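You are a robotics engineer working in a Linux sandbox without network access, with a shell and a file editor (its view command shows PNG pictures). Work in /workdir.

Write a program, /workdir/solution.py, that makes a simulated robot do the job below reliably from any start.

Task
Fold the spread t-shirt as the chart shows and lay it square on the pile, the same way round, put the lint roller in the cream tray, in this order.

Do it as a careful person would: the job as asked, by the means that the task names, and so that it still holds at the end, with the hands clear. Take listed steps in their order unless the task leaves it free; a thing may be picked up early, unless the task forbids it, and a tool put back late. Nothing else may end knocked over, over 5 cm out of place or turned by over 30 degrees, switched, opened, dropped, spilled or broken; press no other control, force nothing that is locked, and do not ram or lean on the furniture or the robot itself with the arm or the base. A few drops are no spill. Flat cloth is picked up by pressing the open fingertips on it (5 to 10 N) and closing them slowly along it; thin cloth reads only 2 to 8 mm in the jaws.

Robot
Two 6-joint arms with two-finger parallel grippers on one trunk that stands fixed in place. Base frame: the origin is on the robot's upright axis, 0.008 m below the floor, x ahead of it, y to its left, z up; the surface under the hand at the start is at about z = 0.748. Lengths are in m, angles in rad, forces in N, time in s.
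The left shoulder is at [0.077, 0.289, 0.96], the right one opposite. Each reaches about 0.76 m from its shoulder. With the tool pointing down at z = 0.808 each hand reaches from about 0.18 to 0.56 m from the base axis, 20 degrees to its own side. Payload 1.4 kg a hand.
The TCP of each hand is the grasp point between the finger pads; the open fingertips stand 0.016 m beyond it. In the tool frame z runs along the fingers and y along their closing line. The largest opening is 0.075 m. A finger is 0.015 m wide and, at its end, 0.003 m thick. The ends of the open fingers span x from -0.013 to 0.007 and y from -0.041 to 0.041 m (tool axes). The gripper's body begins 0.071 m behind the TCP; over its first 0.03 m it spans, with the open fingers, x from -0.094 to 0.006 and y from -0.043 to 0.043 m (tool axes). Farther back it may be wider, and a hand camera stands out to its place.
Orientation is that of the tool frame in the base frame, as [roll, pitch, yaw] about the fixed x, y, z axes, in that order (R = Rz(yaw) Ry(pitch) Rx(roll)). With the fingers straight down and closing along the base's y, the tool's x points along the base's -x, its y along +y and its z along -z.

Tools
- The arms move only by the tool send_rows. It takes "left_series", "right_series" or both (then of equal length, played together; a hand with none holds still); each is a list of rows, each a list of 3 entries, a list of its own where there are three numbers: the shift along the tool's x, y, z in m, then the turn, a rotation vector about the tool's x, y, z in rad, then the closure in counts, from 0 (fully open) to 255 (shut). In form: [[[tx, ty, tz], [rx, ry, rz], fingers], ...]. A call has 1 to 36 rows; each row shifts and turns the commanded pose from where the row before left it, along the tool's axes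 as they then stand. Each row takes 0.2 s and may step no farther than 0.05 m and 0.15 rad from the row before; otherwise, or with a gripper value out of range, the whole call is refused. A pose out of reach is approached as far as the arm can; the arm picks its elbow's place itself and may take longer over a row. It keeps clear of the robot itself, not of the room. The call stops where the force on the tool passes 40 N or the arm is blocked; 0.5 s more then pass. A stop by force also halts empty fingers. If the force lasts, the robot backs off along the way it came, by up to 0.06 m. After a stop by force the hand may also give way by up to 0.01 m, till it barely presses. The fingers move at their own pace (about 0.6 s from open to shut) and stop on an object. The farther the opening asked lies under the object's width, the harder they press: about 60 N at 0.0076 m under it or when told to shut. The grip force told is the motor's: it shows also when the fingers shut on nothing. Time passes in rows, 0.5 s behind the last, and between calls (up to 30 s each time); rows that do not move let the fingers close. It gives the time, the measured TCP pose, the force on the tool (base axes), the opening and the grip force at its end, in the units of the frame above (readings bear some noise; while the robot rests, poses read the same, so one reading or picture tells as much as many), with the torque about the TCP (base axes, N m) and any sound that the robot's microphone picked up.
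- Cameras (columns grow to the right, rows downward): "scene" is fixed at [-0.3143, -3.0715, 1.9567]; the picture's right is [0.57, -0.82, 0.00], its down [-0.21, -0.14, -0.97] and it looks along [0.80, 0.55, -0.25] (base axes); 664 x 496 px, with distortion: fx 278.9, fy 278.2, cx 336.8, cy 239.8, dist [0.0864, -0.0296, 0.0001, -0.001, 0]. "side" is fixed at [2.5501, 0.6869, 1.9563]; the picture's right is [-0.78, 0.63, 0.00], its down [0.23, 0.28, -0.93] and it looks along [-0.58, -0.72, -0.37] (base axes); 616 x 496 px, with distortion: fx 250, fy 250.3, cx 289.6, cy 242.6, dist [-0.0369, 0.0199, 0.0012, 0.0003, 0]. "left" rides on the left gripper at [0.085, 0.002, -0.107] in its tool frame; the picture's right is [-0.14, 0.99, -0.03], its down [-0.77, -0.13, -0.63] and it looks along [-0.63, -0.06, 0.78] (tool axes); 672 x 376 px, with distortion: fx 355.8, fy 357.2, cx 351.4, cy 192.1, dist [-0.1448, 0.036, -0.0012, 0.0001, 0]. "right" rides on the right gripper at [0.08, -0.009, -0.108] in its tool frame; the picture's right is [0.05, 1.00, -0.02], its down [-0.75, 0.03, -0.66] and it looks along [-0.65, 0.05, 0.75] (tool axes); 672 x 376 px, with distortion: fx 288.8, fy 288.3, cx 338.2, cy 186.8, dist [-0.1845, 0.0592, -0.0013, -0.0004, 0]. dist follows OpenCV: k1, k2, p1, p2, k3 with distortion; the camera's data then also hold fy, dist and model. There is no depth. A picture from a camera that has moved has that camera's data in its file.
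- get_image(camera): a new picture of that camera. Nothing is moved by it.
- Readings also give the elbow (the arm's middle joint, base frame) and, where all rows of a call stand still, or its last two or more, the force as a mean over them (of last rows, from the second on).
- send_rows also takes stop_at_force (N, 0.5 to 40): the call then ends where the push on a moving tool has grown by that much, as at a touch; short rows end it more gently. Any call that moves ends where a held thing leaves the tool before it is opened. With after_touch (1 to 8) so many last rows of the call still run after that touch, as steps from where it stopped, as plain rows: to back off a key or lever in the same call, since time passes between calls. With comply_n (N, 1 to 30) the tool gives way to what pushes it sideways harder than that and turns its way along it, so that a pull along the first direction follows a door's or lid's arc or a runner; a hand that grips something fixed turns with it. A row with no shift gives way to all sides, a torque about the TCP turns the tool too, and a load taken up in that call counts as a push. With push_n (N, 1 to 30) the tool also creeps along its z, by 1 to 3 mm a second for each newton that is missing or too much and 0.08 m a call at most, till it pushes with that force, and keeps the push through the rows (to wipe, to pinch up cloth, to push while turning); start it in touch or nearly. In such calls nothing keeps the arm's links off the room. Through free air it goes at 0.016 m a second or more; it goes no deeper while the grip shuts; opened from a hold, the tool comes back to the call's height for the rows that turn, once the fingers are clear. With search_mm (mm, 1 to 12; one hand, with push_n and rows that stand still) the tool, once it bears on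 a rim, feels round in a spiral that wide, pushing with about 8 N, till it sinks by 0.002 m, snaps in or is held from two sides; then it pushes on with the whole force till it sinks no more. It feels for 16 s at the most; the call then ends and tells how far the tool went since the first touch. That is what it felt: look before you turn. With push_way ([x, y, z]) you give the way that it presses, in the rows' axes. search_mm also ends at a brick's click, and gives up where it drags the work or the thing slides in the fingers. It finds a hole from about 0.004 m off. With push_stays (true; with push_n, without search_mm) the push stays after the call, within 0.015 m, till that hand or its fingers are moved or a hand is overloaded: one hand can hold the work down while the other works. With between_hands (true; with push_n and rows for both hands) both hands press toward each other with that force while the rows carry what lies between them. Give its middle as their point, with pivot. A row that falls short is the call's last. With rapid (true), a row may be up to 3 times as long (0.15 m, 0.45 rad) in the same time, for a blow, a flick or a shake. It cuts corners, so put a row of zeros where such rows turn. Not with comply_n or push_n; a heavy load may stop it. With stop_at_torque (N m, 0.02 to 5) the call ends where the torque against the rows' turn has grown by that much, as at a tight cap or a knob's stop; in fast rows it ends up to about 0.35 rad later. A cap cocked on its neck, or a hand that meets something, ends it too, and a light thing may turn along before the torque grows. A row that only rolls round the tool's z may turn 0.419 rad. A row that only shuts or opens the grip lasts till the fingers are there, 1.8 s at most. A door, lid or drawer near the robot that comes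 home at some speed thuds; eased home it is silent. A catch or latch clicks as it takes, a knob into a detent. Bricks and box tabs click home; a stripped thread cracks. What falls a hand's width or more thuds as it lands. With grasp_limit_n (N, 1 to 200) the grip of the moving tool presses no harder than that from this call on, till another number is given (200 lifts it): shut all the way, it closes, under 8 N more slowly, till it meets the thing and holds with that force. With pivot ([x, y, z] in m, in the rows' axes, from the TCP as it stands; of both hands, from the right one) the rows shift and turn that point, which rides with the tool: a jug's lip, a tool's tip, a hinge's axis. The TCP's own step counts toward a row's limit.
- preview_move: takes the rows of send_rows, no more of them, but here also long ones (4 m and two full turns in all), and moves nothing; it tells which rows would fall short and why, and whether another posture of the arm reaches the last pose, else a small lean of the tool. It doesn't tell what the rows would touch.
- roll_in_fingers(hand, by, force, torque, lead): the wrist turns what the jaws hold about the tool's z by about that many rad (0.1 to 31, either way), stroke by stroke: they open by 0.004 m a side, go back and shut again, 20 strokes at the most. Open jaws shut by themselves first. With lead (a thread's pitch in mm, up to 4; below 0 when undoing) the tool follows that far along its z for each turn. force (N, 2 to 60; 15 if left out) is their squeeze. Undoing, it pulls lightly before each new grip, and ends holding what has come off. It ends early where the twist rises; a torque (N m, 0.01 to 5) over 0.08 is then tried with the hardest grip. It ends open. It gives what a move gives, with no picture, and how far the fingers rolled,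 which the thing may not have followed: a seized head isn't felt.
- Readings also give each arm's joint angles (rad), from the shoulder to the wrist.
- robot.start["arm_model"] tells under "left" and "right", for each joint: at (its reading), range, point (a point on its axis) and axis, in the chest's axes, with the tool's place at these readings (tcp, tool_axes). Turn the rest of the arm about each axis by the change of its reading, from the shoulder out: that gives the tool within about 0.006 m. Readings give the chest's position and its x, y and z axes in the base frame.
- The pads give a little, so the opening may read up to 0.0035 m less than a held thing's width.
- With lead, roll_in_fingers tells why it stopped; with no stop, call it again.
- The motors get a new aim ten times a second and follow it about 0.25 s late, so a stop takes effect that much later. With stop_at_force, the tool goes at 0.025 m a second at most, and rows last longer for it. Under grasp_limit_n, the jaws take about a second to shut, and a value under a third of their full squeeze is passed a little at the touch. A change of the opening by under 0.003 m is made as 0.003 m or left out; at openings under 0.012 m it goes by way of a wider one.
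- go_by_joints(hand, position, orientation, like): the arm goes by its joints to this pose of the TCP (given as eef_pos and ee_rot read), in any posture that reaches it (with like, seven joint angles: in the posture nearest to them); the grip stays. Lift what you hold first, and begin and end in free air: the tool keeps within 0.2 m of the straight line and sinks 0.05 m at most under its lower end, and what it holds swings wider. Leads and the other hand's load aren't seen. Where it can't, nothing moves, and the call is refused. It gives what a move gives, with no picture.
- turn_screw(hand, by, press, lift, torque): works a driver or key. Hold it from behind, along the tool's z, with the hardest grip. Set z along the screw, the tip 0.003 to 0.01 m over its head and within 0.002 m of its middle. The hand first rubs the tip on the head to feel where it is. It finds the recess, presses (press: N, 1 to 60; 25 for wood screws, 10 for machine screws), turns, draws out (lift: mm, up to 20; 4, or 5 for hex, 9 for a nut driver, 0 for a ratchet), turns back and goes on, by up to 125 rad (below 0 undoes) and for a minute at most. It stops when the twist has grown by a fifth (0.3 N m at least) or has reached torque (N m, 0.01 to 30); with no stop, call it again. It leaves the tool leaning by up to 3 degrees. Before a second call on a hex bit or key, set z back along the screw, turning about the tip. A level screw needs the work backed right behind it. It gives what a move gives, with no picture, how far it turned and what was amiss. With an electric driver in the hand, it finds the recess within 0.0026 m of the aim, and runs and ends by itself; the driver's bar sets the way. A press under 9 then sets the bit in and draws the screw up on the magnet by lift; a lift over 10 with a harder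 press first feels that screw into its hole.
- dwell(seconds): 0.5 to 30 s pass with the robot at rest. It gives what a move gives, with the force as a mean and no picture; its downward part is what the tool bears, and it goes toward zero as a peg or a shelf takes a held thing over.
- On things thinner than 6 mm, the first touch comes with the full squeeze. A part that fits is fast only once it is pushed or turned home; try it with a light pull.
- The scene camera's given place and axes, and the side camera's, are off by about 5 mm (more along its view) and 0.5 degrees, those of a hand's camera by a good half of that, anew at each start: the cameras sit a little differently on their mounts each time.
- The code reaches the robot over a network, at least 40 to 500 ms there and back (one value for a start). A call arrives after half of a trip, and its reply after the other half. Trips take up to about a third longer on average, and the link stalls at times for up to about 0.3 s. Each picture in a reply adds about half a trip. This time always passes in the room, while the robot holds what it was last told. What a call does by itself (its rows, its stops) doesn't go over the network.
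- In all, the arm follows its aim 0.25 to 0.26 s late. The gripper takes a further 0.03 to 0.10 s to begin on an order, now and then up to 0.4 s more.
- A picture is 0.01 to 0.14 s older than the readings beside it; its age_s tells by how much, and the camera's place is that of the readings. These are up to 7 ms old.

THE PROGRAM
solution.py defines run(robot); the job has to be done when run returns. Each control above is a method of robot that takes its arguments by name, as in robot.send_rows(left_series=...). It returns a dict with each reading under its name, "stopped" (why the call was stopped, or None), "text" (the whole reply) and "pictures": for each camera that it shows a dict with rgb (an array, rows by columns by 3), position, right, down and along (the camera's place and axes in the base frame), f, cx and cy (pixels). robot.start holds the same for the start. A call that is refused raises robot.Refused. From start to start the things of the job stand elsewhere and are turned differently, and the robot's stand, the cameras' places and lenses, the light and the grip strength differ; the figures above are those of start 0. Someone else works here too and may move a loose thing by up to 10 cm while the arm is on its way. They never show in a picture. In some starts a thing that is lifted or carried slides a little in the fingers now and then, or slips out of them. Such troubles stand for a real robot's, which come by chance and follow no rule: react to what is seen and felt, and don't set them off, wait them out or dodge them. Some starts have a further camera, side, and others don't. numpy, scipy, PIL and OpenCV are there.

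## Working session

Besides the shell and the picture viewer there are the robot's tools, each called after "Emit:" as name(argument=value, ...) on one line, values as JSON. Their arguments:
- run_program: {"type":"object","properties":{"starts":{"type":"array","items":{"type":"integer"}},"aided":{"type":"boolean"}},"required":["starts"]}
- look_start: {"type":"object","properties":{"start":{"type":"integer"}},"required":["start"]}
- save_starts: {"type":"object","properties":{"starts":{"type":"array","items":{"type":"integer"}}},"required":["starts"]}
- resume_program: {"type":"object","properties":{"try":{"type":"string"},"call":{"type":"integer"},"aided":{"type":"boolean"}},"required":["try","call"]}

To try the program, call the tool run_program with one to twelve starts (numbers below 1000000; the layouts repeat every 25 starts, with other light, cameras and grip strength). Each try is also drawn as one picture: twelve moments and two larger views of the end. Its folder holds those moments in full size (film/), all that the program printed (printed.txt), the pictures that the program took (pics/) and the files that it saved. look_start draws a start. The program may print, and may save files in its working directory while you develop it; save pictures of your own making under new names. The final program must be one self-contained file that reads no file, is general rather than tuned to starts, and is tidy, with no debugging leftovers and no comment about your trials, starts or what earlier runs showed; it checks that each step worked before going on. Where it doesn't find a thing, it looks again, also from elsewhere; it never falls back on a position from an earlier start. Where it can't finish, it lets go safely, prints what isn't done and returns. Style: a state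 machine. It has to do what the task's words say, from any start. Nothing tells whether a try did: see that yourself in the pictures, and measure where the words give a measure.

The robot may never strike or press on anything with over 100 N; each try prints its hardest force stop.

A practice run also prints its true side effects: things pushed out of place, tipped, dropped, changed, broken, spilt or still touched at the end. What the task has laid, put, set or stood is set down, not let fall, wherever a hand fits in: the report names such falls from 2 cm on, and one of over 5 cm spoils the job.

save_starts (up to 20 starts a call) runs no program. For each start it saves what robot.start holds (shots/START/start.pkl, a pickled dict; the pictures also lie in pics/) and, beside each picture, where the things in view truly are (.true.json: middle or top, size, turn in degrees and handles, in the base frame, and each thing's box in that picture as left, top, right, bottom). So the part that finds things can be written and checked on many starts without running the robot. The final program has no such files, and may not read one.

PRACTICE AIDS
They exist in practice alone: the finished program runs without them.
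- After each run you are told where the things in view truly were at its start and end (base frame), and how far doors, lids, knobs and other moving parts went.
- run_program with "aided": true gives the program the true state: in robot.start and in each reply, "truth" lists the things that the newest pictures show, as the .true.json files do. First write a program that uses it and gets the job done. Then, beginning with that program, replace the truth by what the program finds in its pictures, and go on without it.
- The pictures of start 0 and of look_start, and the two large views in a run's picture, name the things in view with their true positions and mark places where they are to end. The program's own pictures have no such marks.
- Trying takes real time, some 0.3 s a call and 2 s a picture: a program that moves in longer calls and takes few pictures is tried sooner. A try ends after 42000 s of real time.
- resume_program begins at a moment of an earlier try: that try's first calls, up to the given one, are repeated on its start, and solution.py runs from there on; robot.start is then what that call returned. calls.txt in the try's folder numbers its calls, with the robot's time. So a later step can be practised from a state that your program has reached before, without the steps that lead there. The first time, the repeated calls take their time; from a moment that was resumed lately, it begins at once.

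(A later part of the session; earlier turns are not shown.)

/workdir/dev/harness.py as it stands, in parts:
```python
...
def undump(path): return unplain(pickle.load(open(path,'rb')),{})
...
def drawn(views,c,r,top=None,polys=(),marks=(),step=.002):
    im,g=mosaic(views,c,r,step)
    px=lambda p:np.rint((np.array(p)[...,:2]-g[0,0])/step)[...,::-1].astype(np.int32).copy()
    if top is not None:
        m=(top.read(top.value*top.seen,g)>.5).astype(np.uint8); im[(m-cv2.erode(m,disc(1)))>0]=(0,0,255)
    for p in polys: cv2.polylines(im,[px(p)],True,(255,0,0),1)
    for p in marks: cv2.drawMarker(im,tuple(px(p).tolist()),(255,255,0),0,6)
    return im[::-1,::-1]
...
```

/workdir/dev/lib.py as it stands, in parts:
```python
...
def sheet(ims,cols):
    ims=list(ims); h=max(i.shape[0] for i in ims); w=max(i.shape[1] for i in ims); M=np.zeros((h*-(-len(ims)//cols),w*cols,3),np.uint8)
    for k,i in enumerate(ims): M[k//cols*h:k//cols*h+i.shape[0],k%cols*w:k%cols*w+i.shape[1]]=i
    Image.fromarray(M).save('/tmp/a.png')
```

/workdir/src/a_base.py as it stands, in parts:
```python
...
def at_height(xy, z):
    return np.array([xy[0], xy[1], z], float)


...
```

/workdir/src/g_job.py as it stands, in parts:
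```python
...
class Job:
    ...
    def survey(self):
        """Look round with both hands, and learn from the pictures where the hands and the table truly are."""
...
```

```bash
cd /workdir && cat src/g_job.py; cat dev/harness.py dev/e15.py dev/build.sh dev/logs.sh
```

```text
# ---------------------------------------------------------------- the job

# Fingertip place, heading and lean (degrees) of the left hand; the right one mirrors them.
SURVEY = [((0.25, 0.22, 1.00), 0, (0, 0)), ((0.20, 0.20, 0.94), 20, (-15, 0)),
          ((0.30, 0.16, 0.94), 50, (10, -18)), ((0.42, 0.20, 0.97), 0, (2, 0)),
          ((0.46, 0.17, 0.89), -15, (25, -10)), ((0.44, 0.38, 0.92), -85, (15, 10)),
          ((0.30, 0.44, 0.98), -50, (0, 0)), ((0.24, 0.30, 0.98), -35, (15, 15))]

# The side folds' distance from the shirt's middle. It is less at the hem, so that the hem stays hidden.
AT_HEM, AT_COLLAR = 0.095, 0.102
BEND = 0.004        # the cloth that a side fold takes up
HEM_SHORT = 0.025   # how far short of the collar's tips the hem is laid
STEP = 0.005
LEAST = 0.004
FLAT = False
HEM_RISE = 0.13
COLLAR_DEPTH = 0.04
FROM_COLLAR = 0.07
FACING = 15


class Job:
    """The states of the job. Each does one step, checks it, and names the next state."""

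    def __init__(self, robot):
        self.rig = Rig(robot)
        self.arms = self.rig.arms
        self.views = []

    def on_table(self, xy, height=0.0):
        return at_height(xy, self.table + height)

    def standing(self, xy, heading, gap):
        """The pose with both open fingertips on the table."""
        return Pose(self.on_table(xy), heading, gap=gap, level=1.0)

    def look_at(self, *stages, height=0.0):
        """Pictures of places on the table; a stage gives a place and a heading for one hand or both."""
        return [view for stage in stages for view in self.rig.look(
            {hand: looking_at(self.rig, hand, self.on_table(xy, height), heading) for hand, (xy, heading) in stage.items()})]

    def see_flat(self, views, shape, sizes, frame, spread):
        top = TopView(views, self.on_table(frame.at(0.22), 0.003), 0.42)
        frame, sizes, share = top.find(shape, sizes, frame.heading, spread)
        if share < 0.6:
            raise Trouble("the shirt doesn't lie in the shape that it should")
        return top, frame, sizes

    def see_lengthwise(self, shape, sizes, headings):
        frame = self.shirt
        views = self.look_at(*[{"left": (frame.at(0.35, -0.04), heading), "right": (frame.at(0.04, -0.04), heading)}
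                               for heading in headings])
        return self.see_flat(views, shape, sizes, frame, 0.24)

    def see_packet(self, stages):
        views = self.look_at(*stages)
        top = TopView(views, self.on_table(self.packet.frame.origin, 0.012), 0.2, folded, 0.8)
        frame, sizes, share = top.find(packet_outline, (0.225, 0.185), self.packet.frame.heading, 0.4)
        if share < 0.6:
            raise Trouble("the folded shirt doesn't lie in the shape that it should")
        self.packet = Packet(frame, sizes, self.table + 0.025)
        return top

    def survey(self):
        """Look round with both hands, and learn from the pictures where the hands and the table truly are."""
        self.views = [view for pose in SURVEY
                      for view in self.rig.look({hand: viewpoint(*pose, side) for hand, side in SIDE.items()})]
        points = calibrate(self.arms, self.views)
        flat = points[(np.abs(points - (0.5, 0.2, 0.75)) < (0.25, 0.25, 0.1)).all(1)]
        flat = flat[np.abs(flat[:, 2] - np.median(flat[:, 2])) < 0.008]
        self.points, on_shirt = level(self.arms, self.views, points, flat)
        self.table = on_shirt - 0.004
        self.rig.table = self.table
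        self.rig.take_goals()
        self.pile = find_pile(self.views, self.table, (0.4, -0.3), 0.32)
        self.shirt = self.see_flat(self.views, shirt_outline, [1.0], Frame((0.3, 0.2), 0.1), 0.8)[1]
        nearest = min(self.shirt.at(*shirt_outline().T)[:, 0].min(), self.pile.frame.origin[0] - self.pile.length / 2)
        self.near = max(0.265, nearest - 0.05)
        return "turn_face_down"

    def turn_face_down(self):
        """Lift the shirt along one side's fold line and lay it face down, that side and its sleeve folded in."""
        rig, shirt = self.rig, self.shirt
        at_hem, at_shoulder = np.array([0.018, -AT_HEM - BEND]), np.array([0.402, -AT_COLLAR - BEND])
        poses = set_down(rig, {"left": self.standing(shirt.at(0.25, 0.1), shirt.heading, 0.05),
                               "right": self.standing(shirt.at(*at_hem), shirt.heading, 0.038)})
        pinch(rig, {"right": poses["right"]})
        poses = {"left": poses["left"].but(press=4.0), "right": poses["right"].but(0.008 * UP, gap=0.0, level=0.0)}
        rig.move({"left": [poses["left"].but(press=0.0), poses["left"]], "right": poses["right"]}, speed=0.06)
        handy = Frame((self.near + 0.01, 0.08), np.radians(30)).moved(*-at_hem)
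        rig.move({hand: [pose.riding(shirt, shirt.toward(handy, share)) for share in np.linspace(0.2, 1, 5)]
                  for hand, pose in poses.items()}, speed=0.11, tolerance=0.01)
        let_go(rig, ["left"], 0.05)

        views = self.look_at({"left": (handy.at(0.39, -0.05), handy.heading)})
        top = TopView(views, self.on_table(handy.at(0.3), 0.003), 0.32)
        self.shirt = shirt = top.fit(shirt_outline, [1.0], handy, lambda ahead, left: ahead > 0.24)[0]
        edge = top.edge_near(shirt.at(at_shoulder[0] + 0.017, at_shoulder[1]), shirt.ahead, 0.012)
        pinch(rig, set_down(rig, {"left": self.standing(edge - 0.017 * shirt.ahead, shirt.heading, 0.038)}))

        held = {hand: pose.above(self.table + 0.012) for hand, pose in rig.goal.items()}
        span = rig.tip("left")[:2] - rig.tip("right")[:2]
        first, last = heading_of(span), QUARTER + heading_of(at_shoulder - at_hem)

        def line(corner, heading):
            tips = {"right": corner, "left": corner + at_height(way(heading), 0) * norm(span)}
            return {hand: Pose(tips[hand], heading) for hand in HANDS}

        def out(distance, height):
            return self.on_table((min(self.near + distance, 0.59), 0.035), height)

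        start, slant = held["right"].tip, 1.35
        stages = [held] + [line(start + (out(0.18, 0.375) - start) * (*[ease(1.3 * s - 0.3)] * 2, min(1, 1.4 * s)),
                                first + (slant - first) * ease(1.15 * s - 0.1)) for s in np.linspace(0.1, 1, 10)]
        rig.move(by_hand(stages + [line(out(distance, 0.375), slant) for distance in (0.25, 0.32)]), rest=1, tolerance=0.01)
        laying = [(0.3, 0.265), (0.19, 0.155), (0.09, 0.06), (0.05, 0.025), (0.01, 0.015)]
        rig.move(by_hand([line(out(*place), last) for place in laying]), speed=0.14, tolerance=0.01)
        check_hold(rig, HANDS)
        let_go(rig, HANDS, 0.04)
        self.shirt = Frame(out(0.0, 0.0), QUARTER).moved(-at_hem[0], -AT_HEM)
        return "fold_far_side"

    def fold_far_side(self):
        """Fold the other side and its sleeve in, by the hem's corner and the cuff."""
        rig = self.rig
        top, shirt, (at_hem, at_collar) = self.see_lengthwise(half_folded_outline, (AT_HEM, AT_COLLAR), (0.0, QUARTER))
        cuff = [shirt.at(*corner * (1, -1)) for corner in (SLEEVE_TIP, CUFF_END)]
        inward = {"left": left_of(unit(cuff[0] - cuff[1])), "right": shirt.left}
        hem = top.edge_near(shirt.at(0.0, 0.025 - HEM_CORNER[1]), -shirt.ahead)
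        edges = {"left": cuff[0] + 0.03 * unit(cuff[1] - cuff[0]), "right": hem + 0.018 * shirt.ahead - 0.025 * shirt.left}
        spots = {hand: top.edge_near(edges[hand], -inward[hand]) + 0.03 * inward[hand] for hand in HANDS}
        held = take_edge(rig, {hand: self.standing(spots[hand], heading_of(-left_of(inward[hand])), 0.048)
                               for hand in HANDS}, inward, 0.001)
        crease = (shirt.at(0.0, (at_hem - 3 * AT_HEM) / 2 - BEND), shirt.at(NECK[0], (at_collar - 3 * AT_COLLAR) / 2 - BEND))
        ends = {hand: Pose(self.on_table(reflected(spots[hand], *crease), 0.02), QUARTER + turn, 0.8 * way(turn))
                for hand, turn in (("left", 0.2), ("right", 0.0))}
        rig.move({hand: turning_over(held[hand], ends[hand], 0.33 * norm(ends[hand].tip - held[hand].tip))
                  for hand in HANDS}, speed=0.12, rest=1, tolerance=0.01)
        check_hold(rig, HANDS)
        let_go(rig, HANDS, 0.025)
        self.shirt = shirt
        return "fold_hem"

    def fold_hem(self):
        """Bring the hem up to the collar."""
        rig = self.rig
        top, strip, (width, _, length) = self.see_lengthwise(strip_outline, (2 * AT_HEM, 2 * AT_COLLAR, NECK[0]), (QUARTER, 0.0))
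        if FLAT:
            depth, heading, back = COLLAR_DEPTH, strip.heading - QUARTER, 0.05
            spot = top.edge_near(strip.at(length - 0.008), strip.ahead, 0.012) - depth * strip.ahead
            rig.travel({"right": READY["right"]})
            held = take_edge(rig, {"left": self.standing(spot, heading, depth + 0.018)}, {"left": -strip.ahead}, 0.001, 0.0005)["left"]
            held = held.but(at_height(back * strip.ahead, 0.005), level=0.0)
            end = Pose(self.on_table(strip.at(back + depth + 0.008 - 0.015), 0.03), heading, 0.8 * strip.ahead)
            rig.move({"left": turning_over(held, end, HEM_RISE)}, speed=0.13, rest=1)
            let_go(rig, ["left"], 0.02)
            self.packet = Packet(strip.moved(back + 0.1, turn=-np.pi), (0.225, 0.185), self.table + 0.025)
            return "swing_round"
        depth, heading = 0.028, strip.heading - QUARTER
        spot = top.edge_near(strip.origin, -strip.ahead, 0.012) + depth * strip.ahead
        rig.travel({"right": READY["right"]})
        held = take_edge(rig, {"left": self.standing(spot, heading, 0.046)}, {"left": strip.ahead}, 0.001)
        end = Pose(self.on_table(strip.at(length - HEM_SHORT - depth), 0.03), heading, -0.9 * strip.ahead)
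        rig.move({"left": turning_over(held["left"], end, HEM_RISE)}, speed=0.13, rest=1)
        check_hold(rig, ["left"])
        let_go(rig, ["left"], 0.03)
        self.packet = Packet(strip.moved(length - 0.112), (0.225, 0.185), self.table + 0.025)
        return "swing_round"

    def swing_round(self):
        """Slide the packet round under the left hand till both hands can take it."""
        rig = self.rig
        self.see_packet([{"left": (self.packet.frame.origin, heading)} for heading in (1.2, 0.0, -QUARTER)])
        lying, handy = self.packet.frame, Frame((self.near + 0.12, 0.11), np.radians(5 if FLAT else 180 + FACING))
        bear_down(rig, set_down(rig, {"left": self.standing(lying.origin, np.radians(-75), 0.07).but(0.004 * UP)}), 4.0)
        rig.move({"left": [rig.goal["left"].riding(lying, lying.toward(handy, share)) for share in np.linspace(0.1, 1, 10)]},
                 speed=0.1, tolerance=0.01)
        let_go(rig, ["left"], 0.07)
        self.packet.frame = handy
        return "carry" if FLAT else "stack"

    def carry(self):
        """Lift the packet by its sides and lay it on the pile."""
        rig, pile = self.rig, self.pile
        middle = self.packet.frame.origin
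        self.see_packet([{"left": (middle + (dx, 0), heading)} for dx, heading in ((0.04, 1.2), (0.04, -QUARTER), (-0.02, -0.2))])
        packet = self.packet
        half, forward = packet.width / 2 - 0.04, packet.length / 2 - FROM_COLLAR

        def pair(frame, z, vee=0.0, spread=0.0, gap=0.0):
            return {hand: Pose(at_height(frame.at(0.0, side * (half + spread)), z), frame.heading,
                               0.2 * frame.ahead - side * vee * frame.left, gap, level=float(gap > 0))
                    for hand, side in SIDE.items()}

        grip = packet.frame.moved(forward)
        held = take_edge(rig, pair(grip, self.table, gap=0.068), {hand: -side * grip.left for hand, side in SIDE.items()}, STEP, LEAST)
        half = norm(held["left"].tip - held["right"].tip) / 2
        there = pile.frame.moved(forward)
        stages = [pair(grip, self.table + 0.02, 0.3), pair(grip.moved(-0.02), self.table + 0.1, 0.5), pair(grip.moved(-0.03), self.table + 0.22, 0.5)]
        stages += [pair(grip.moved(-0.03).toward(there.moved(-0.1), share), pile.top + 0.17, 0.5) for share in (0.33, 0.67, 1.0)]
        rig.move(by_hand(stages), speed=0.13, tolerance=0.01)
        self.peek("hang")
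        laying = [(-0.09, 0.12, 0.5), (-0.045, 0.07, 0.6), (-0.015, 0.035, 0.75), (0.0, 0.02, 0.8)]
        rig.move(by_hand([pair(there.moved(ahead), pile.top + height, vee, 0.008) for ahead, height, vee in laying]), speed=0.1, tolerance=0.01)
        check_hold(rig, HANDS)
        let_go(rig, HANDS, 0.025)
        return None

    def stack(self):
        """Lift the packet by one end, and lay it on the pile with its other face up."""
        rig, pile = self.rig, self.pile
        middle = self.packet.frame.origin
        top = self.see_packet([{"left": (middle + (dx, 0), heading)} for dx, heading in ((0.04, 1.2), (-0.02, -0.2), (0.04, -QUARTER))])
        packet = self.packet
        facing = packet.frame.moved(0.0, turn=-np.pi)
        depth, half = 0.045, packet.width / 2 - 0.028

        def pair(frame, z, back=0.0, gap=0.0):
            return {hand: Pose(at_height(frame.at(0.0, side * half), z), frame.heading - QUARTER,
                               back * frame.ahead - side * 0.43 * frame.left, gap, level=float(gap > 0))
                    for hand, side in SIDE.items()}

        grip = facing.moved(packet.length / 2 - depth)
        take_edge(rig, pair(grip, self.table, gap=0.072), dict.fromkeys(HANDS, -facing.ahead), STEP, LEAST)
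        lifting = [(0.0, 0.02), (0.015, 0.09), (0.06, 0.17), (0.08, 0.28)]
        stages = [pair(grip.moved(-back), self.table + height) for back, height in lifting]
        laying = [(0.125, 0.225, 0.0), (0.125, 0.19, 0.0), (0.075, 0.14, 0.2), (0.0, 0.085, 0.5), (-0.05, 0.05, 0.7), (0.022 - packet.length / 2, 0.022, 0.8)]
        stages += [pair(grip.moved(-0.08).toward(pile.frame.moved(0.125), share), pile.top + 0.225) for share in (0.33, 0.67)]
        stages += [pair(pile.frame.moved(ahead), pile.top + height, back) for ahead, height, back in laying]
        rig.move(by_hand(stages[:7]), speed=0.13, tolerance=0.01)
        self.peek("hang")
        rig.move(by_hand(stages[7:]), speed=0.1, tolerance=0.01)
        check_hold(rig, HANDS)
        let_go(rig, HANDS, 0.025)
        return None

import pickle, os, time
LOG=open('log.txt','w')
def say(*a):
    print(*[np.round(x,4).tolist() if isinstance(x,np.ndarray) else round(float(x),4) if isinstance(x,(float,np.floating)) else x for x in a],file=LOG,flush=True)
class Spy:
    def __init__(s,robot,n=0): s.r=robot; s.start=robot.start; s.n=n; s.Refused=robot.Refused; s.truth=robot.start.get('truth'); s.last=robot.start
    def __getattr__(s,k):
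        if k.startswith('__'): raise AttributeError(k)
        def f(**a):
            r=getattr(s.r,k)(**a); s.n+=1
            if r.get('truth'): s.truth=r['truth']
            if 't' in r:
                s.last=r
                x=[l for l in r['text'].split('\n') if not l.startswith(('t:','left_','right_','chest','head pan','left joints allow','right joints allow'))]
                if x: say('   !! call',s.n,x,{k:float(np.abs([w[:2] for w in v]).max()) for k,v in a.items() if k.endswith('series')})
            return r
        return f
def plain(o,memo):
    if isinstance(o,Spy): return None
    if isinstance(o,dict): return {k:plain(v,memo) for k,v in o.items()}
    if isinstance(o,(list,tuple)): return type(o)(plain(v,memo) for v in o)
    if hasattr(o,'__dict__') and type(o).__name__ in globals():
        if id(o) not in memo:
            memo[id(o)]=d={'__cls':type(o).__name__}; d.update(plain(vars(o),memo))
        return memo[id(o)]
    return o
def unplain(o,memo):
    if isinstance(o,dict) and '__cls' in o:
        if id(o) not in memo:
            c=globals()[o['__cls']]; memo[id(o)]=x=c.__new__(c); x.__dict__.update({k:unplain(v,memo) for k,v in o.items() if k!='__cls'}); c is View and x.__dict__.update(paints={})
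        return memo[id(o)]
    if isinstance(o,dict): return {k:unplain(v,memo) for k,v in o.items()}
    if isinstance(o,(list,tuple)): return type(o)(unplain(v,memo) for v in o)
    return o
def dump(name,o): pickle.dump(plain(o,{}),open(name+'.pkl','wb'))
def undump(path): return unplain(pickle.load(open(path,'rb')),{})
def resume(robot,path):
    d=undump('/workdir/runs/'+path+'.pkl'); robot=Spy(robot,d['n']); d['rig'].robot=robot; d['rig'].free_air=.88; d['rig'].take_goals() if not hasattr(d['rig'].goal['left'],'lean') else 0; [a.low.__setitem__(2,.5) for a in d['rig'].arms.values()]; return robot,d
def shirt_truth(t): return [o for o in t if o['name']=='teal t-shirt'][0]
def snap(robot,cam,name):
    from PIL import Image
    im=robot.get_image(camera=cam)['pictures'][cam]['rgb']
    Image.fromarray(im[::-1,::-1] if cam in HANDS else im).save(f's{robot.n:03d}_{name}.png')
def run(robot):
    import traceback
    try: main(robot)
    except Exception as e: say('EXC',[(f.name,f.lineno) for f in traceback.extract_tb(e.__traceback__)][1:],repr(e))
def corners(robot):
    t=shirt_truth(robot.truth); return np.array(t['own_corners']+[t['neck']])[:,:2]
def save(robot,name,**k): dump(name,dict(n=robot.n,truth=robot.truth,**k)); say('saved',name,robot.n)
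import re
START=int((re.findall(r'start(\d+)',os.getcwd()) or [0])[0])
def brief(robot):
    try: t=shirt_truth(robot.truth); say(t['own_corners'],t['neck'],t['lies_open'],t['top_z'])
    except Exception as e: say([ (t['name'],t) for t in robot.truth if 'shirt' in t['name'] and 'sign' not in t['name']][:1])

def mosaic(views,c,r,step):
    n=int(2*r/step); g=np.array(c[:2])-r+step*np.indices((n,n)).transpose(1,2,0); P=np.dstack([g,np.full((n,n),c[2])]); S=0;Wt=1e-12
    for v in views:
        im,ok=v.sample(v.rgb,P); w=(ok*((v.p[2]-c[2])/np.linalg.norm(P-v.p,axis=2))**24)[...,None]; S=S+w*im; Wt=Wt+w
    return (S/Wt).astype(np.uint8),g
def drawn(views,c,r,top=None,polys=(),marks=(),step=.002):
    im,g=mosaic(views,c,r,step)
    px=lambda p:np.rint((np.array(p)[...,:2]-g[0,0])/step)[...,::-1].astype(np.int32).copy()
    if top is not None:
        m=(top.read(top.value*top.seen,g)>.5).astype(np.uint8); im[(m-cv2.erode(m,disc(1)))>0]=(0,0,255)
    for p in polys: cv2.polylines(im,[px(p)],True,(255,0,0),1)
    for p in marks: cv2.drawMarker(im,tuple(px(p).tolist()),(255,255,0),0,6)
    return im[::-1,::-1]
def keep(robot,name,im):
    from PIL import Image
    Image.fromarray(np.ascontiguousarray(im)).save(f's{robot.n:03d}_{name}.png')
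def grips(rig,name,poses=None): say(name,[(h,rig.arms[h].opening,np.round(1e3*(rig.tip(h)-P.tip),1).tolist()) for h,P in (poses or rig.goal).items()])

def wrap_after(owner,name,after):
    get=(lambda:owner[name]) if isinstance(owner,dict) else (lambda:getattr(owner,name)); f=get()
    def g(*a,**k):
        r=f(*a,**k); after(r,*a,**k); return r
    owner.__setitem__(name,g) if isinstance(owner,dict) else setattr(owner,name,g)
STATE=['']
def instrument(robot):
    def init(r,self,views,centre,reach,*a,**k): self._dev=(views,centre,reach)
    wrap_after(TopView,'__init__',init)
    def fit(r,self,shape,*a,**k):
        F,s,q=r; say(' fit',shape.__name__[:6],F.origin.round(3),round(np.degrees(F.heading),1),s.round(3),round(q,2)); V,c,reach=self._dev
        P=F.at(*shape(*s).T); m=(P.min(0)+P.max(0))/2; rr=np.ptp(P,axis=0).max()/2+.035
        keep(robot,STATE[0]+'-'+shape.__name__[:4],drawn(V,at_height(m,c[2]),rr,None,[P],step=rr/170))
    wrap_after(TopView,'fit',fit)
    shut0=Rig.shut
    def tilt(self,h): a=self.arms[h]; return round(float(np.degrees(a.tip_pose(a.joints)[1][2,1]-self.goal[h].R[2,1])),1)
    def shut(self,hands,f):
        t={h:tilt(self,h) for h in hands}; shut0(self,hands,f)
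        say(' shut',*[f"{h[0]}{1e3*self.arms[h].opening:.1f}{np.round(1e3*(self.tip(h)-self.goal[h].tip)).astype(int).tolist()}t{t[h]}" for h in hands])
    Rig.shut=shut
    wrap_after(Job,'look_at',lambda r,self,*a,**k:dump(f'v{robot.n:03d}_{STATE[0]}',dict(views=r,table=self.table,truth=robot.truth)))
    Job.peek=lambda self,name:(snap(robot,'scene',name),brief(robot))
def drive(robot,job,state,until=None):
    tries={}
    while state and state!=until:
        STATE[0]=state; say(state,robot.n); tries[state]=tries.get(state,0)+1
        if 'before' in globals(): before(state,tries[state])
        try: state=getattr(job,state)()
        except Missed as e:
            say(' MISSED',e); let_go(job.rig,HANDS,.06)
            if tries[state]>2 or state=='turn_face_down': raise
            if state in('stack','carry'): job.rig.travel(READY)
            continue
        if STATE[0]=='survey': dump('survey',dict(views=job.views,table=job.table,pts=job.points,truth=robot.start.get('truth'),truth2=robot.truth)); job.views=[]
        if state: dump('at_'+state,dict(n=robot.n,job=job,rig=job.rig,truth=robot.truth))

VAR={1:(0,.15,0,0),5:(0,.11,0,0),7:(0,.15,0,0),9:(0,.11,0,0),21:(0,.13,0,0),6:(0,.13,0,0),
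     10:(1,.15,.04,.07),12:(1,.11,.04,.1),15:(1,.15,.025,.1),20:(1,.11,.025,.07),23:(1,.13,.05,.085),8:(1,.07,.04,.085)}
def before(state,k):
    global LEAST,STEP
    if state in('stack','carry') and k>1: STEP=.008
    if state in('stack','carry') and k>2: LEAST=.001
def main(robot):
    global FLAT,HEM_RISE,COLLAR_DEPTH,FROM_COLLAR
    FLAT,HEM_RISE,COLLAR_DEPTH,FROM_COLLAR=VAR[START]; say('variant',VAR[START])
    robot=Spy(robot); instrument(robot); job=Job(robot); rig=job.rig
    try: drive(robot,job,'survey')
    except Trouble as e:
        import traceback
        say('EXC',[(f.name,f.lineno) for f in traceback.extract_tb(e.__traceback__)][1:],repr(e)); snap(robot,'scene','fail'); let_go(rig,HANDS,.05)
    say('end',robot.n); STATE[0]='end'
    rig.travel(READY); snap(robot,'scene','end'); brief(robot)
    o=job.pile.frame.origin
    V=job.look_at(*[{'right':(o,h)} for h in (-1.2,0,1.2)],height=.06)
    keep(robot,'final',drawn(V,at_height(o,job.pile.top+.012),.18,None,[job.pile.frame.at(*packet_outline(job.pile.length,job.pile.width).T)],step=.001))
    V=[v for p in [((0.30,-0.42,0.95),0),((0.42,-0.40,0.93),0),((0.36,-0.3,0.95),-80)] for v in rig.look({'right':viewpoint(*p)})]
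    dump('extra',dict(views=V,table=job.table,truth=robot.truth))
#!/bin/bash
cd /workdir; cat src/*.py dev/harness.py "$@" > solution.py; python3 -m py_compile solution.py; date
#!/bin/bash
# logs.sh run from-state
cd /workdir; for r in $(ls -dv runs/${1}_*); do echo -n "== ${r#*start}: "; sed -n "/^${2:-survey}/,\$p" $r/log.txt | grep -vE '^(survey|turn_|fold_|swing|stack|end)' | sed -E 's/^\[\[.*\] ([0-9.]+ [0-9.]+)$/\1/' | cut -c1-${W:-170} | tr '\n' ';' | sed "s/ fit//g; s/ shut//g; s/, /,/g; s/[()']//g; s/0\././g"; echo; done; date
```

```bash
cd /workdir && cp -r src old/src5 && ls runs | tail -15 && ls runs/026_*start1 && cat dev/mont.py dev/lib.py dev/sim.py dev/fake.py dev/t17.py dev/ed.py && nproc && free -g && df -h /workdir | tail -1
```

```text
025_start5
025_start7
025_start9
026_start1
026_start10
026_start12
026_start15
026_start20
026_start21
026_start23
026_start5
026_start6
026_start7
026_start8
026_start9
at_fold_far_side.pkl
at_fold_hem.pkl
at_stack.pkl
at_swing_round.pkl
at_turn_face_down.pkl
calls.txt
extra.pkl
film
film.png
log.txt
pics
printed.txt
s024_survey-pack.png
s024_survey-shir.png
s033_turn_face_down-shir.png
s046_fold_far_side-half.png
s059_fold_hem-stri.png
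s073_swing_round-pack.png
s084_stack-pack.png
s090_hang.png
s095_end.png
s101_final.png
solution.py
survey.pkl
v033_turn_face_down.pkl
v046_fold_far_side.pkl
v059_fold_hem.pkl
v073_swing_round.pkl
v084_stack.pkl
v101_end.pkl
import sys,glob,os
from PIL import Image,ImageDraw
def mont(files,cols=2,scale=1.0,out='/tmp/a.png'):
    ims=[]
    for f in files:
        im=Image.open(f).convert('RGB')
        b=os.path.basename(f)
        if b.endswith(('_left.png','_right.png')) and '/pics/' in f: im=im.rotate(180)
        if os.environ.get('CROP') and im.height>400: im=im.crop(tuple(int(v*w) for v,w in zip(map(float,os.environ['CROP'].split(',')),im.size*2)))
        b=f.split('/')[1].split('start')[-1]+' '+b
        im=im.resize((int(im.width*scale),int(im.height*scale)),Image.LANCZOS)
        d=ImageDraw.Draw(im); d.rectangle((0,0,6*len(b),11),fill='black'); d.text((1,0),b[:-4],fill='yellow'); ims.append(im)
    w=max(i.width for i in ims);h=max(i.height for i in ims)
    M=Image.new('RGB',(w*cols,h*((len(ims)+cols-1)//cols)))
    for k,i in enumerate(ims): M.paste(i,(k%cols*w,k//cols*h))
    M.save(out)
if __name__=='__main__':
    mont(sys.argv[3:],int(sys.argv[1]),float(sys.argv[2]))
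import glob,os,sys
os.environ['OMP_NUM_THREADS']='1'
os.chdir('/tmp')
for f in sorted(glob.glob('/workdir/src/*.py'))+['/workdir/dev/harness.py']: exec(compile(open(f).read(),f,'exec'))
LOG=sys.stdout
from PIL import Image
np.set_printoptions(suppress=True,precision=3,linewidth=200)
def sheet(ims,cols):
    ims=list(ims); h=max(i.shape[0] for i in ims); w=max(i.shape[1] for i in ims); M=np.zeros((h*-(-len(ims)//cols),w*cols,3),np.uint8)
    for k,i in enumerate(ims): M[k//cols*h:k//cols*h+i.shape[0],k%cols*w:k%cols*w+i.shape[1]]=i
    Image.fromarray(M).save('/tmp/a.png')
"""Offline kinematic dry run of the job on the 25 layouts, with perception replaced by expectation."""
from lib import *
import json,lib
from multiprocessing import Pool
def layout(s):
    T={}
    for f in glob.glob(f'/workdir/shots/{s}/pics/*.true.json'):
        j=json.load(open(f)); j=j if isinstance(j,list) else j.get('things',j)
        for t in j:
            if t['name'] not in T or t.get('top_z',0)>T[t['name']].get('top_z',0): T[t['name']]=t
    return T
HEAD=json.load(open('/workdir/dev/heads.json')) if os.path.exists('/workdir/dev/heads.json') else {}
class Top:
    def __init__(s,*a,**k): pass
    def edge_near(s,p,*a): return p
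    def fit(s,shape,sizes,frame,*a): return frame,np.array(sizes),1
def one(s,verbose=False):
    T=layout(s); log=[]
    class R: start=pickle.load(open(f'/workdir/shots/{s}/start.pkl','rb'))
    job=Job(R); rig=job.rig; rows=[0]; worst=[0]
    def send(plan):
        rows[0]+=len(plan)+4
        for step in plan:
            for hand,(pose,q) in step.items():
                a=rig.arms[hand]; a.aim_joints=a.joints=q; a.gap=pose.gap; a.opening=max(pose.gap,.006); rig.goal[hand]=pose
            if verbose and os.environ.get('ROWS') and len(plan)>20: print('      ',*[f"{h[0]} {G.tip.round(3)} h{np.degrees(G.heading):.0f} {np.degrees(G.lean).round()}" for h in step for G in [Pose.of(*rig.arms[h].tip_pose(rig.arms[h].joints),0)]])
        jump=max([np.abs(a[h][1]-b[h][1]).max() for a,b in zip(plan,plan[1:]) for h in a]+[0]); worst[0]=max(worst[0],jump)
        if verbose: print('  rows',len(plan),f'{jump:.2f}',*[f"{h[0]} {G.tip.round(3)} h{np.degrees(G.heading):.0f} {np.degrees(G.lean).round()} m{1e3*norm(G.tip-rig.goal[h].tip):.0f}" for h in HANDS for G in [Pose.of(*rig.arms[h].tip_pose(rig.arms[h].joints),0)] if plan and h in plan[0]])
    rig.send=send; rig.call=lambda *a,**k:None; rig.look=lambda poses,*a,**k:(rig.travel({**(a[0] if a else {}),**poses},rest=2),[])[1]
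    lib.TopView=Top; job.peek=lambda n:None
    job.see_flat=lambda v,shape,sizes,frame,spread:(Top(),frame,np.array(sizes)); job.see_packet=lambda st:(job.look_at(*st),Top())[1]
    t=T['teal t-shirt']; C=np.array(t['own_corners']+[t['neck']]); job.table=C[0,2]-.002; C=C[:,:2]; job.shirt=Frame(C[:2].mean(0),heading_of(C[4]-C[:2].mean(0))); rig.table=job.table
    t=T['folded teal t-shirt']; C=np.array(t['corners'])[:,:2]; E=np.roll(C,-1,0)-C; k=np.linalg.norm(E,axis=1).argmin()
    job.pile=Packet(Frame(t['centre'],HEAD.get(str(s),heading_of(C.mean(0)-C[k]-E[k]/2))),(.226,.186),job.table+.05)
    job.near=max(.265,min(job.shirt.at(*shirt_outline().T)[:,0].min(),job.pile.frame.origin[0]-.113)-.05)
    if 'patch' in globals(): patch(job,T)
    state='survey'; t0=time.process_time()
    try:
        for pose in SURVEY: rig.look({hand: viewpoint(*pose, side) for hand, side in SIDE.items()})
        state='turn_face_down'
        while state:
            if verbose: print(state)
            state=getattr(job,state)()
        res='ok'
    except Trouble as e:
        import traceback; res=f"{state} {[f.lineno for f in traceback.extract_tb(e.__traceback__) if 'job' in f.filename]} {e}"
    return f'{s} near {job.near:.3f} pile {job.pile.frame.origin.round(2)} {np.degrees(job.pile.frame.heading):.0f} t {rows[0]*.2:.0f} jump {worst[0]:.2f} cpu {time.process_time()-t0:.0f} {res}'
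if __name__=='__main__':
    for a in sys.argv[1:]:
        if '=' in a: exec(a,vars(lib))
    if sys.argv[1:] and sys.argv[1].isdigit(): print(one(int(sys.argv[1]),True))
    else:
        R=Pool(2).map(one,range(25)); bad=[r for r in R if not r.endswith('ok')]; print(len(bad),'bad',*[r for r in R if r.endswith('ok')][:1],*bad[:6],sep='\n')
from lib import *
def dry(rig):
    def send(plan):
        worst=9
        for step in plan:
            for hand,(pose,q) in step.items():
                a=rig.arms[hand]; a.aim_joints=a.joints=q; a.gap=pose.gap; a.opening=max(pose.gap,.004); rig.goal[hand]=pose
            worst=min(worst,clearance(*[rig.arms[h].limbs(rig.arms[h].aim_joints) for h in HANDS]))
        say('rows',len(plan),'clear',worst,*[f"{h[0]} {G.tip.round(3)} h{np.degrees(G.heading):.0f} {np.degrees(G.lean).round()}" for h,G in rig.goal.items() if plan and h in plan[0]])
    rig.send=send; rig.call=lambda *a,**k:None
def go(exp):
    import lib
    g=vars(lib); real=g['resume']
    class R: n=0; truth=None; start={}; Refused=None
    def resume(robot,path):
        _,d=real(robot,path); dry(d['rig']); robot.truth=d['truth']; return robot,d
    g.update(resume=resume,brief=lambda r:None,snap=lambda *a:None,save=lambda *a,**k:None)
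    exec(compile(open('/workdir/dev/'+exp).read(),exp,'exec'),g)
    return g,R()
if __name__=='__main__':
    g,R=go(sys.argv[1]); g['main'](R)
from lib import *
seen={}
for f in sorted(glob.glob('/workdir/runs/02[456]_*/at_turn_face_down.pkl')): seen[int(f.split('start')[1].split('/')[0])]=f
E=[]
for s,f in sorted(seen.items()):
    d=undump(f)
    for h in HANDS:
        e=d['rig'].arms[h].errors; E.append(e)
        if s in(5,9,21,23,1): print(s,h[0],np.round(1e3*e).astype(int).tolist())
E=np.array(E); print('mean',np.round(1e3*E.mean(0),1)); print('std ',np.round(1e3*E.std(0),1))
def sub(p,*pairs):
    s=open(p).read()
    for a,b in zip(pairs[::2],pairs[1::2]):
        assert a in s,a
        s=s.replace(a,b)
    open(p,'w').write(s)
def between(p,a,b,new):
    s=open(p).read(); i=s.index(a); j=s.index(b,i) if b else len(s); open(p,'w').write(s[:i]+new+s[j:])
2
               total        used        free      shared  buff/cache   available
Mem:               3           0           3           0           0           3
Swap:              0           0           0
/dev/vda        252G  4.9G   77G   6% /
```

```bash
cd /workdir && python3 dev/mont.py 3 1 $(for s in 1 5 7 9 21 6; do ls runs/026_*start$s/s*final.png; done)
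```

```text
(no output)
```

View /tmp/a.png

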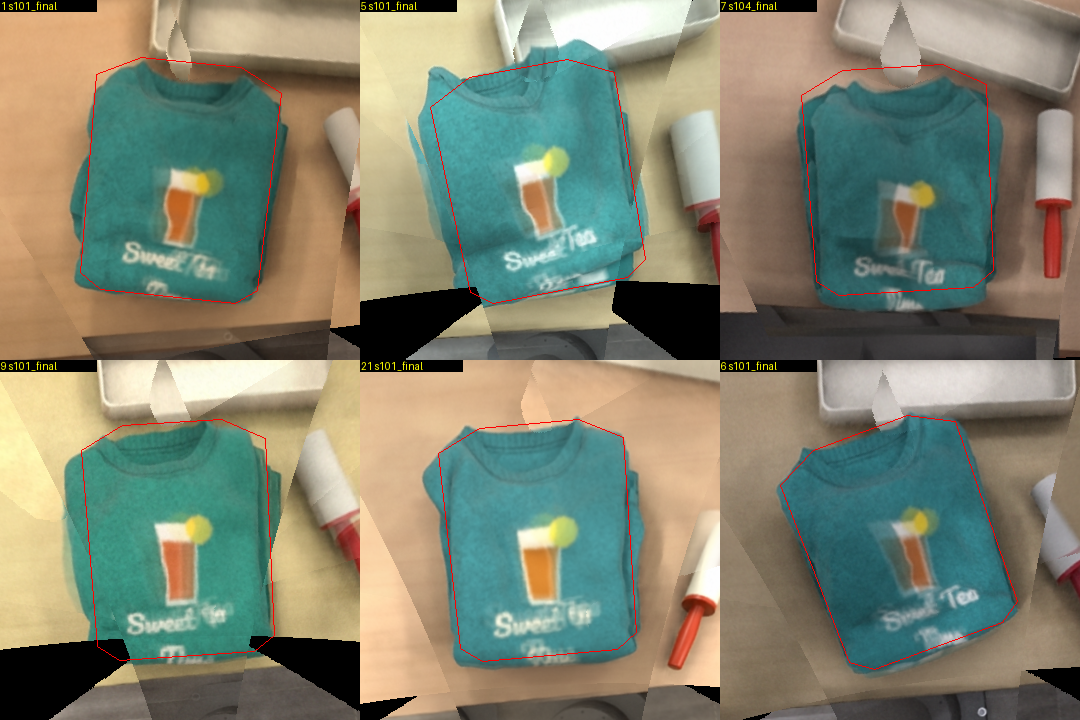

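View /workdir/runs/026_start21/film.png

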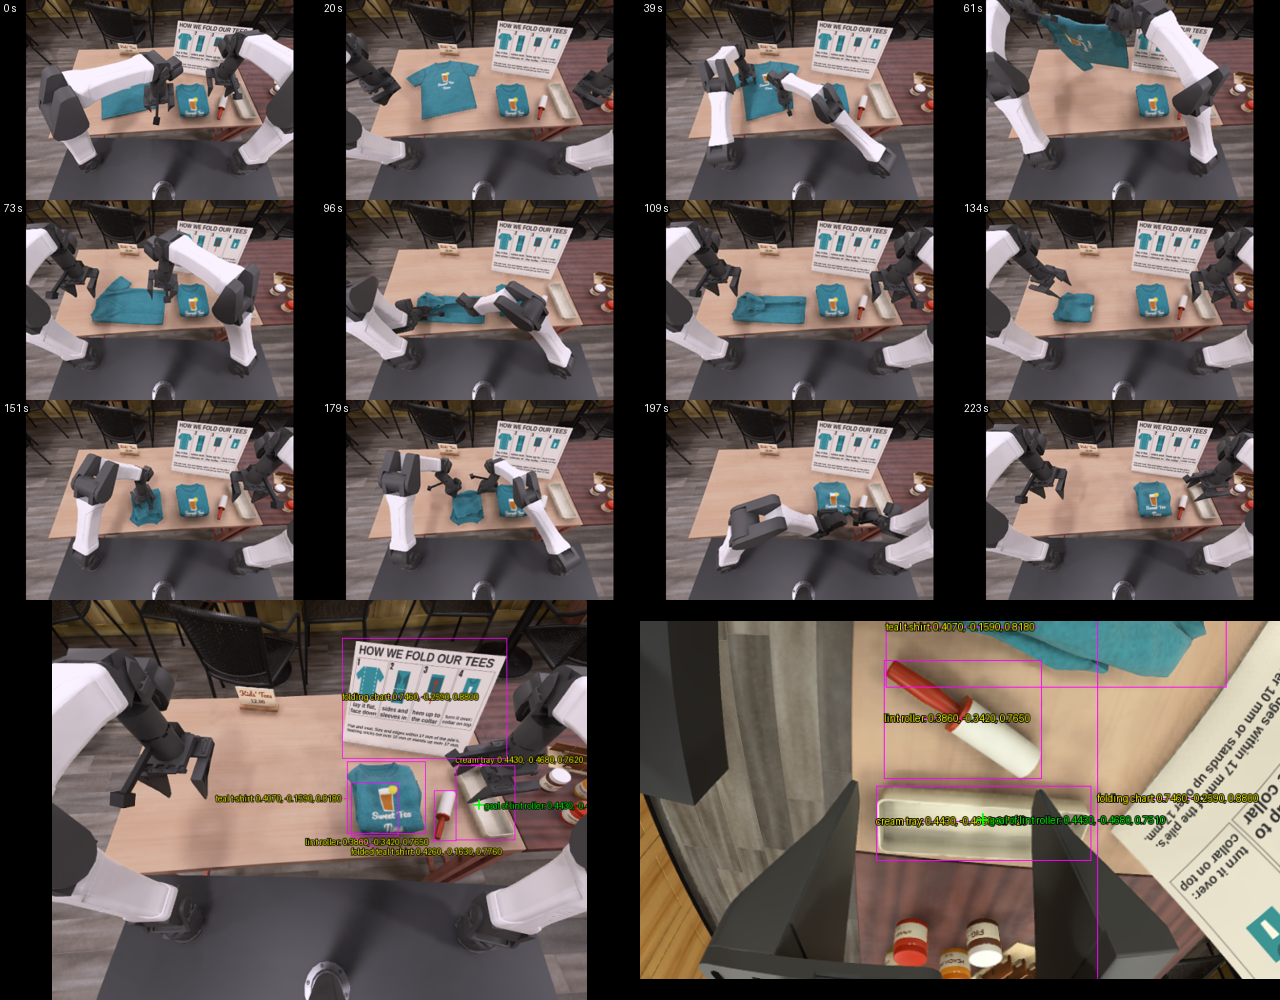

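```bash
cd /workdir && cat runs/026_start21/log.txt; cat runs/026_start21/printed.txt | head -30; cd dev; python3 -c "
from lib import *
d=undump('/workdir/runs/026_start21/extra.pkl')
for t in d['truth']: print(t)
d=undump('/workdir/runs/026_start21/survey.pkl')
for t in d['truth']: print(t)
"
```

```text
variant (0, 0.13, 0, 0)
survey 0
 fit packet [0.425, -0.156] 5.1 [0.232, 0.185] 1.0
 fit shirt_ [0.332, 0.221] 15.6 [1.006] 1.0
turn_face_down 24
 shut r3.5[-3, -2, -2]t-0.1
 fit shirt_ [0.21, 0.135] 33.0 [1.019] 1.0
 shut l2.9[-1, -1, 5]t0.2
fold_far_side 40
 fit half_f [0.342, 0.012] 86.0 [0.079, 0.104] 0.99
 shut l2.2[-8, 3, 3]t0.3 r3.4[-7, -2, -2]t0.3
fold_hem 53
 fit strip_ [0.364, 0.004] 89.9 [0.191, 0.18, 0.437] 0.97
 shut l4.4[-2, 4, -2]t0.1
swing_round 67
 fit packet [0.368, 0.318] 88.2 [0.225, 0.198] 0.99
stack 78
 fit packet [0.381, 0.119] 189.8 [0.229, 0.197] 1.0
 shut l7.3[-2, 1, 2]t0.4 r7.7[-3, -2, -2]t-0.1
[[0.517, -0.104, 0.864], [0.556, -0.176, 0.893], [0.549, -0.096, 0.892], [0.562, -0.173, 0.907]] [0.567, -0.133, 0.818] 0.1 1.053
end 93
[[0.479, -0.097, 0.813], [0.477, -0.229, 0.818], [0.468, -0.106, 0.821], [0.45, -0.182, 0.818]] [0.536, -0.147, 0.809] 0.31 0.843
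{'name': 'teal t-shirt', 'centre': [0.407, -0.159, 0.818], 'corners': [[0.305, -0.081, 0.826], [0.317, -0.259, 0.821], [0.532, -0.245, 0.813], [0.546, -0.091, 0.806]], 'top_z': 0.843, 'own_corners': [[0.479, -0.097, 0.813], [0.477, -0.229, 0.818], [0.468, -0.106, 0.821], [0.45, -0.182, 0.818]], 'lies_open': 0.31, 'neck': [0.536, -0.147, 0.809]}
{'name': 'lint roller', 'centre': [0.386, -0.342, 0.765], 'size': [0.037, 0.167, 0.037], 'yaw': -112.0, 'tilt': 9, 'foot_top_z': [0.744, 0.787]}
{'name': 'tee tray', 'top': [0.443, -0.468, 0.751], 'size': [0.238, 0.074], 'yaw': 8.0}
{'name': 'folded teal t-shirt', 'centre': [0.432, -0.163, 0.795], 'corners': [[0.514, -0.064, 0.784], [0.31, -0.101, 0.793], [0.321, -0.243, 0.796], [0.529, -0.251, 0.801]], 'top_z': 0.807}
{'name': 'folded teal t-shirt', 'centre': [0.426, -0.163, 0.776], 'corners': [[0.506, -0.063, 0.782], [0.307, -0.105, 0.774], [0.32, -0.243, 0.777], [0.522, -0.247, 0.767]], 'top_z': 0.787}
{'name': 'folded teal t-shirt', 'centre': [0.433, -0.168, 0.757], 'corners': [[0.318, -0.105, 0.757], [0.324, -0.243, 0.759], [0.524, -0.256, 0.763], [0.516, -0.073, 0.764]], 'top_z': 0.767}
{'name': 'cream tray', 'centre': [0.443, -0.468, 0.762], 'size': [0.244, 0.079, 0.03], 'yaw': 8.0, 'tilt': 0, 'foot_top_z': [0.747, 0.777]}
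{'name': 'folding chart', 'centre': [0.746, -0.259, 0.88], 'size': [0.42, 0.193, 0.265], 'yaw': -100.0, 'tilt': 0, 'foot_top_z': [0.747, 1.012]}
{'name': 'teal t-shirt', 'centre': [0.562, 0.276, 0.749], 'corners': [[0.604, 0.55, 0.75], [0.294, 0.375, 0.749], [0.383, 0.054, 0.749], [0.739, 0.063, 0.75]], 'top_z': 0.758, 'own_corners': [[0.294, 0.375, 0.749], [0.383, 0.054, 0.749], [0.739, 0.063, 0.75], [0.604, 0.55, 0.75]], 'lies_open': 1.0, 'neck': [0.757, 0.33, 0.749]}
{'name': 'lint roller', 'centre': [0.386, -0.342, 0.765], 'size': [0.037, 0.167, 0.037], 'yaw': -112.0, 'tilt': 9, 'foot_top_z': [0.744, 0.787]}
{'name': 'tee tray', 'top': [0.443, -0.468, 0.751], 'size': [0.238, 0.074], 'yaw': 8.0}
{'name': 'folded teal t-shirt', 'centre': [0.432, -0.163, 0.797], 'corners': [[0.312, -0.103, 0.799], [0.322, -0.243, 0.798], [0.529, -0.251, 0.803], [0.516, -0.064, 0.803]], 'top_z': 0.808}
{'name': 'folded teal t-shirt', 'centre': [0.427, -0.163, 0.777], 'corners': [[0.505, -0.064, 0.767], [0.308, -0.105, 0.778], [0.32, -0.243, 0.778], [0.522, -0.247, 0.767]], 'top_z': 0.787}
{'name': 'folded teal t-shirt', 'centre': [0.433, -0.168, 0.757], 'corners': [[0.319, -0.105, 0.76], [0.324, -0.243, 0.759], [0.524, -0.256, 0.764], [0.516, -0.073, 0.764]], 'top_z': 0.767}
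{'name': 'cream tray', 'centre': [0.443, -0.468, 0.762], 'size': [0.244, 0.079, 0.03], 'yaw': 8.0, 'tilt': 0, 'foot_top_z': [0.747, 0.777]}
{'name': 'folding chart', 'centre': [0.746, -0.259, 0.88], 'size': [0.42, 0.193, 0.265], 'yaw': -100.0, 'tilt': 0, 'foot_top_z': [0.747, 1.012]}
```

```bash
cd /workdir/dev && cat > t18.py <<'E'
from lib import *
fs={}
for f in sorted(glob.glob('/workdir/runs/02[456]_*/survey.pkl')): fs[int(f.split('start')[1].split('/')[0])]=f
ims=[]
for s,f in sorted(fs.items()):
    d=undump(f); T={t['name']:t for t in d['truth']+d['truth2']}
    ims.append(drawn(d['views'],at_height((.48,-.4),d['table']+.02),.3,step=.002))
    r,t=T['lint roller'],T['cream tray']; print(s,r['centre'],r['size'],r['yaw'],t['centre'],t['size'],t['yaw'],T['tee tray']['size'])
sheet(ims,4)
E
python3 t18.py
```

```text
0 [0.413, -0.414, 0.768] [0.04, 0.181, 0.04] -117.0 [0.588, -0.28, 0.763] [0.246, 0.082, 0.032] -91.0 [0.24, 0.076]
1 [0.457, -0.43, 0.764] [0.038, 0.171, 0.038] -65.0 [0.639, -0.344, 0.76] [0.258, 0.087, 0.029] -94.0 [0.251, 0.081]
2 [0.42, -0.466, 0.763] [0.038, 0.17, 0.038] -54.0 [0.62, -0.314, 0.76] [0.249, 0.087, 0.032] -76.0 [0.243, 0.081]
3 [0.441, -0.471, 0.756] [0.041, 0.182, 0.041] -119.0 [0.592, -0.354, 0.752] [0.246, 0.08, 0.032] -105.0 [0.24, 0.075]
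4 [0.335, -0.498, 0.756] [0.039, 0.175, 0.039] -141.0 [0.548, -0.38, 0.752] [0.245, 0.079, 0.03] -94.0 [0.239, 0.074]
5 [0.351, -0.447, 0.766] [0.04, 0.181, 0.04] -79.0 [0.564, -0.332, 0.762] [0.238, 0.092, 0.031] -77.0 [0.233, 0.085]
6 [0.361, -0.44, 0.767] [0.039, 0.175, 0.039] -58.0 [0.562, -0.299, 0.764] [0.254, 0.09, 0.032] -87.0 [0.248, 0.083]
7 [0.306, -0.452, 0.769] [0.04, 0.182, 0.04] -91.0 [0.497, -0.365, 0.764] [0.243, 0.088, 0.03] -107.0 [0.237, 0.082]
8 [0.353, -0.529, 0.762] [0.042, 0.191, 0.042] -93.0 [0.529, -0.357, 0.757] [0.252, 0.092, 0.032] -91.0 [0.245, 0.085]Traceback (most recent call last):
  File "/workdir/dev/t18.py", line 8, in <module>
    r,t=T['lint roller'],T['cream tray']; print(s,r['centre'],r['size'],r['yaw'],t['centre'],t['size'],t['yaw'],T['tee tray']['size'])
                         ~^^^^^^^^^^^^^^
KeyError: 'cream tray'
```

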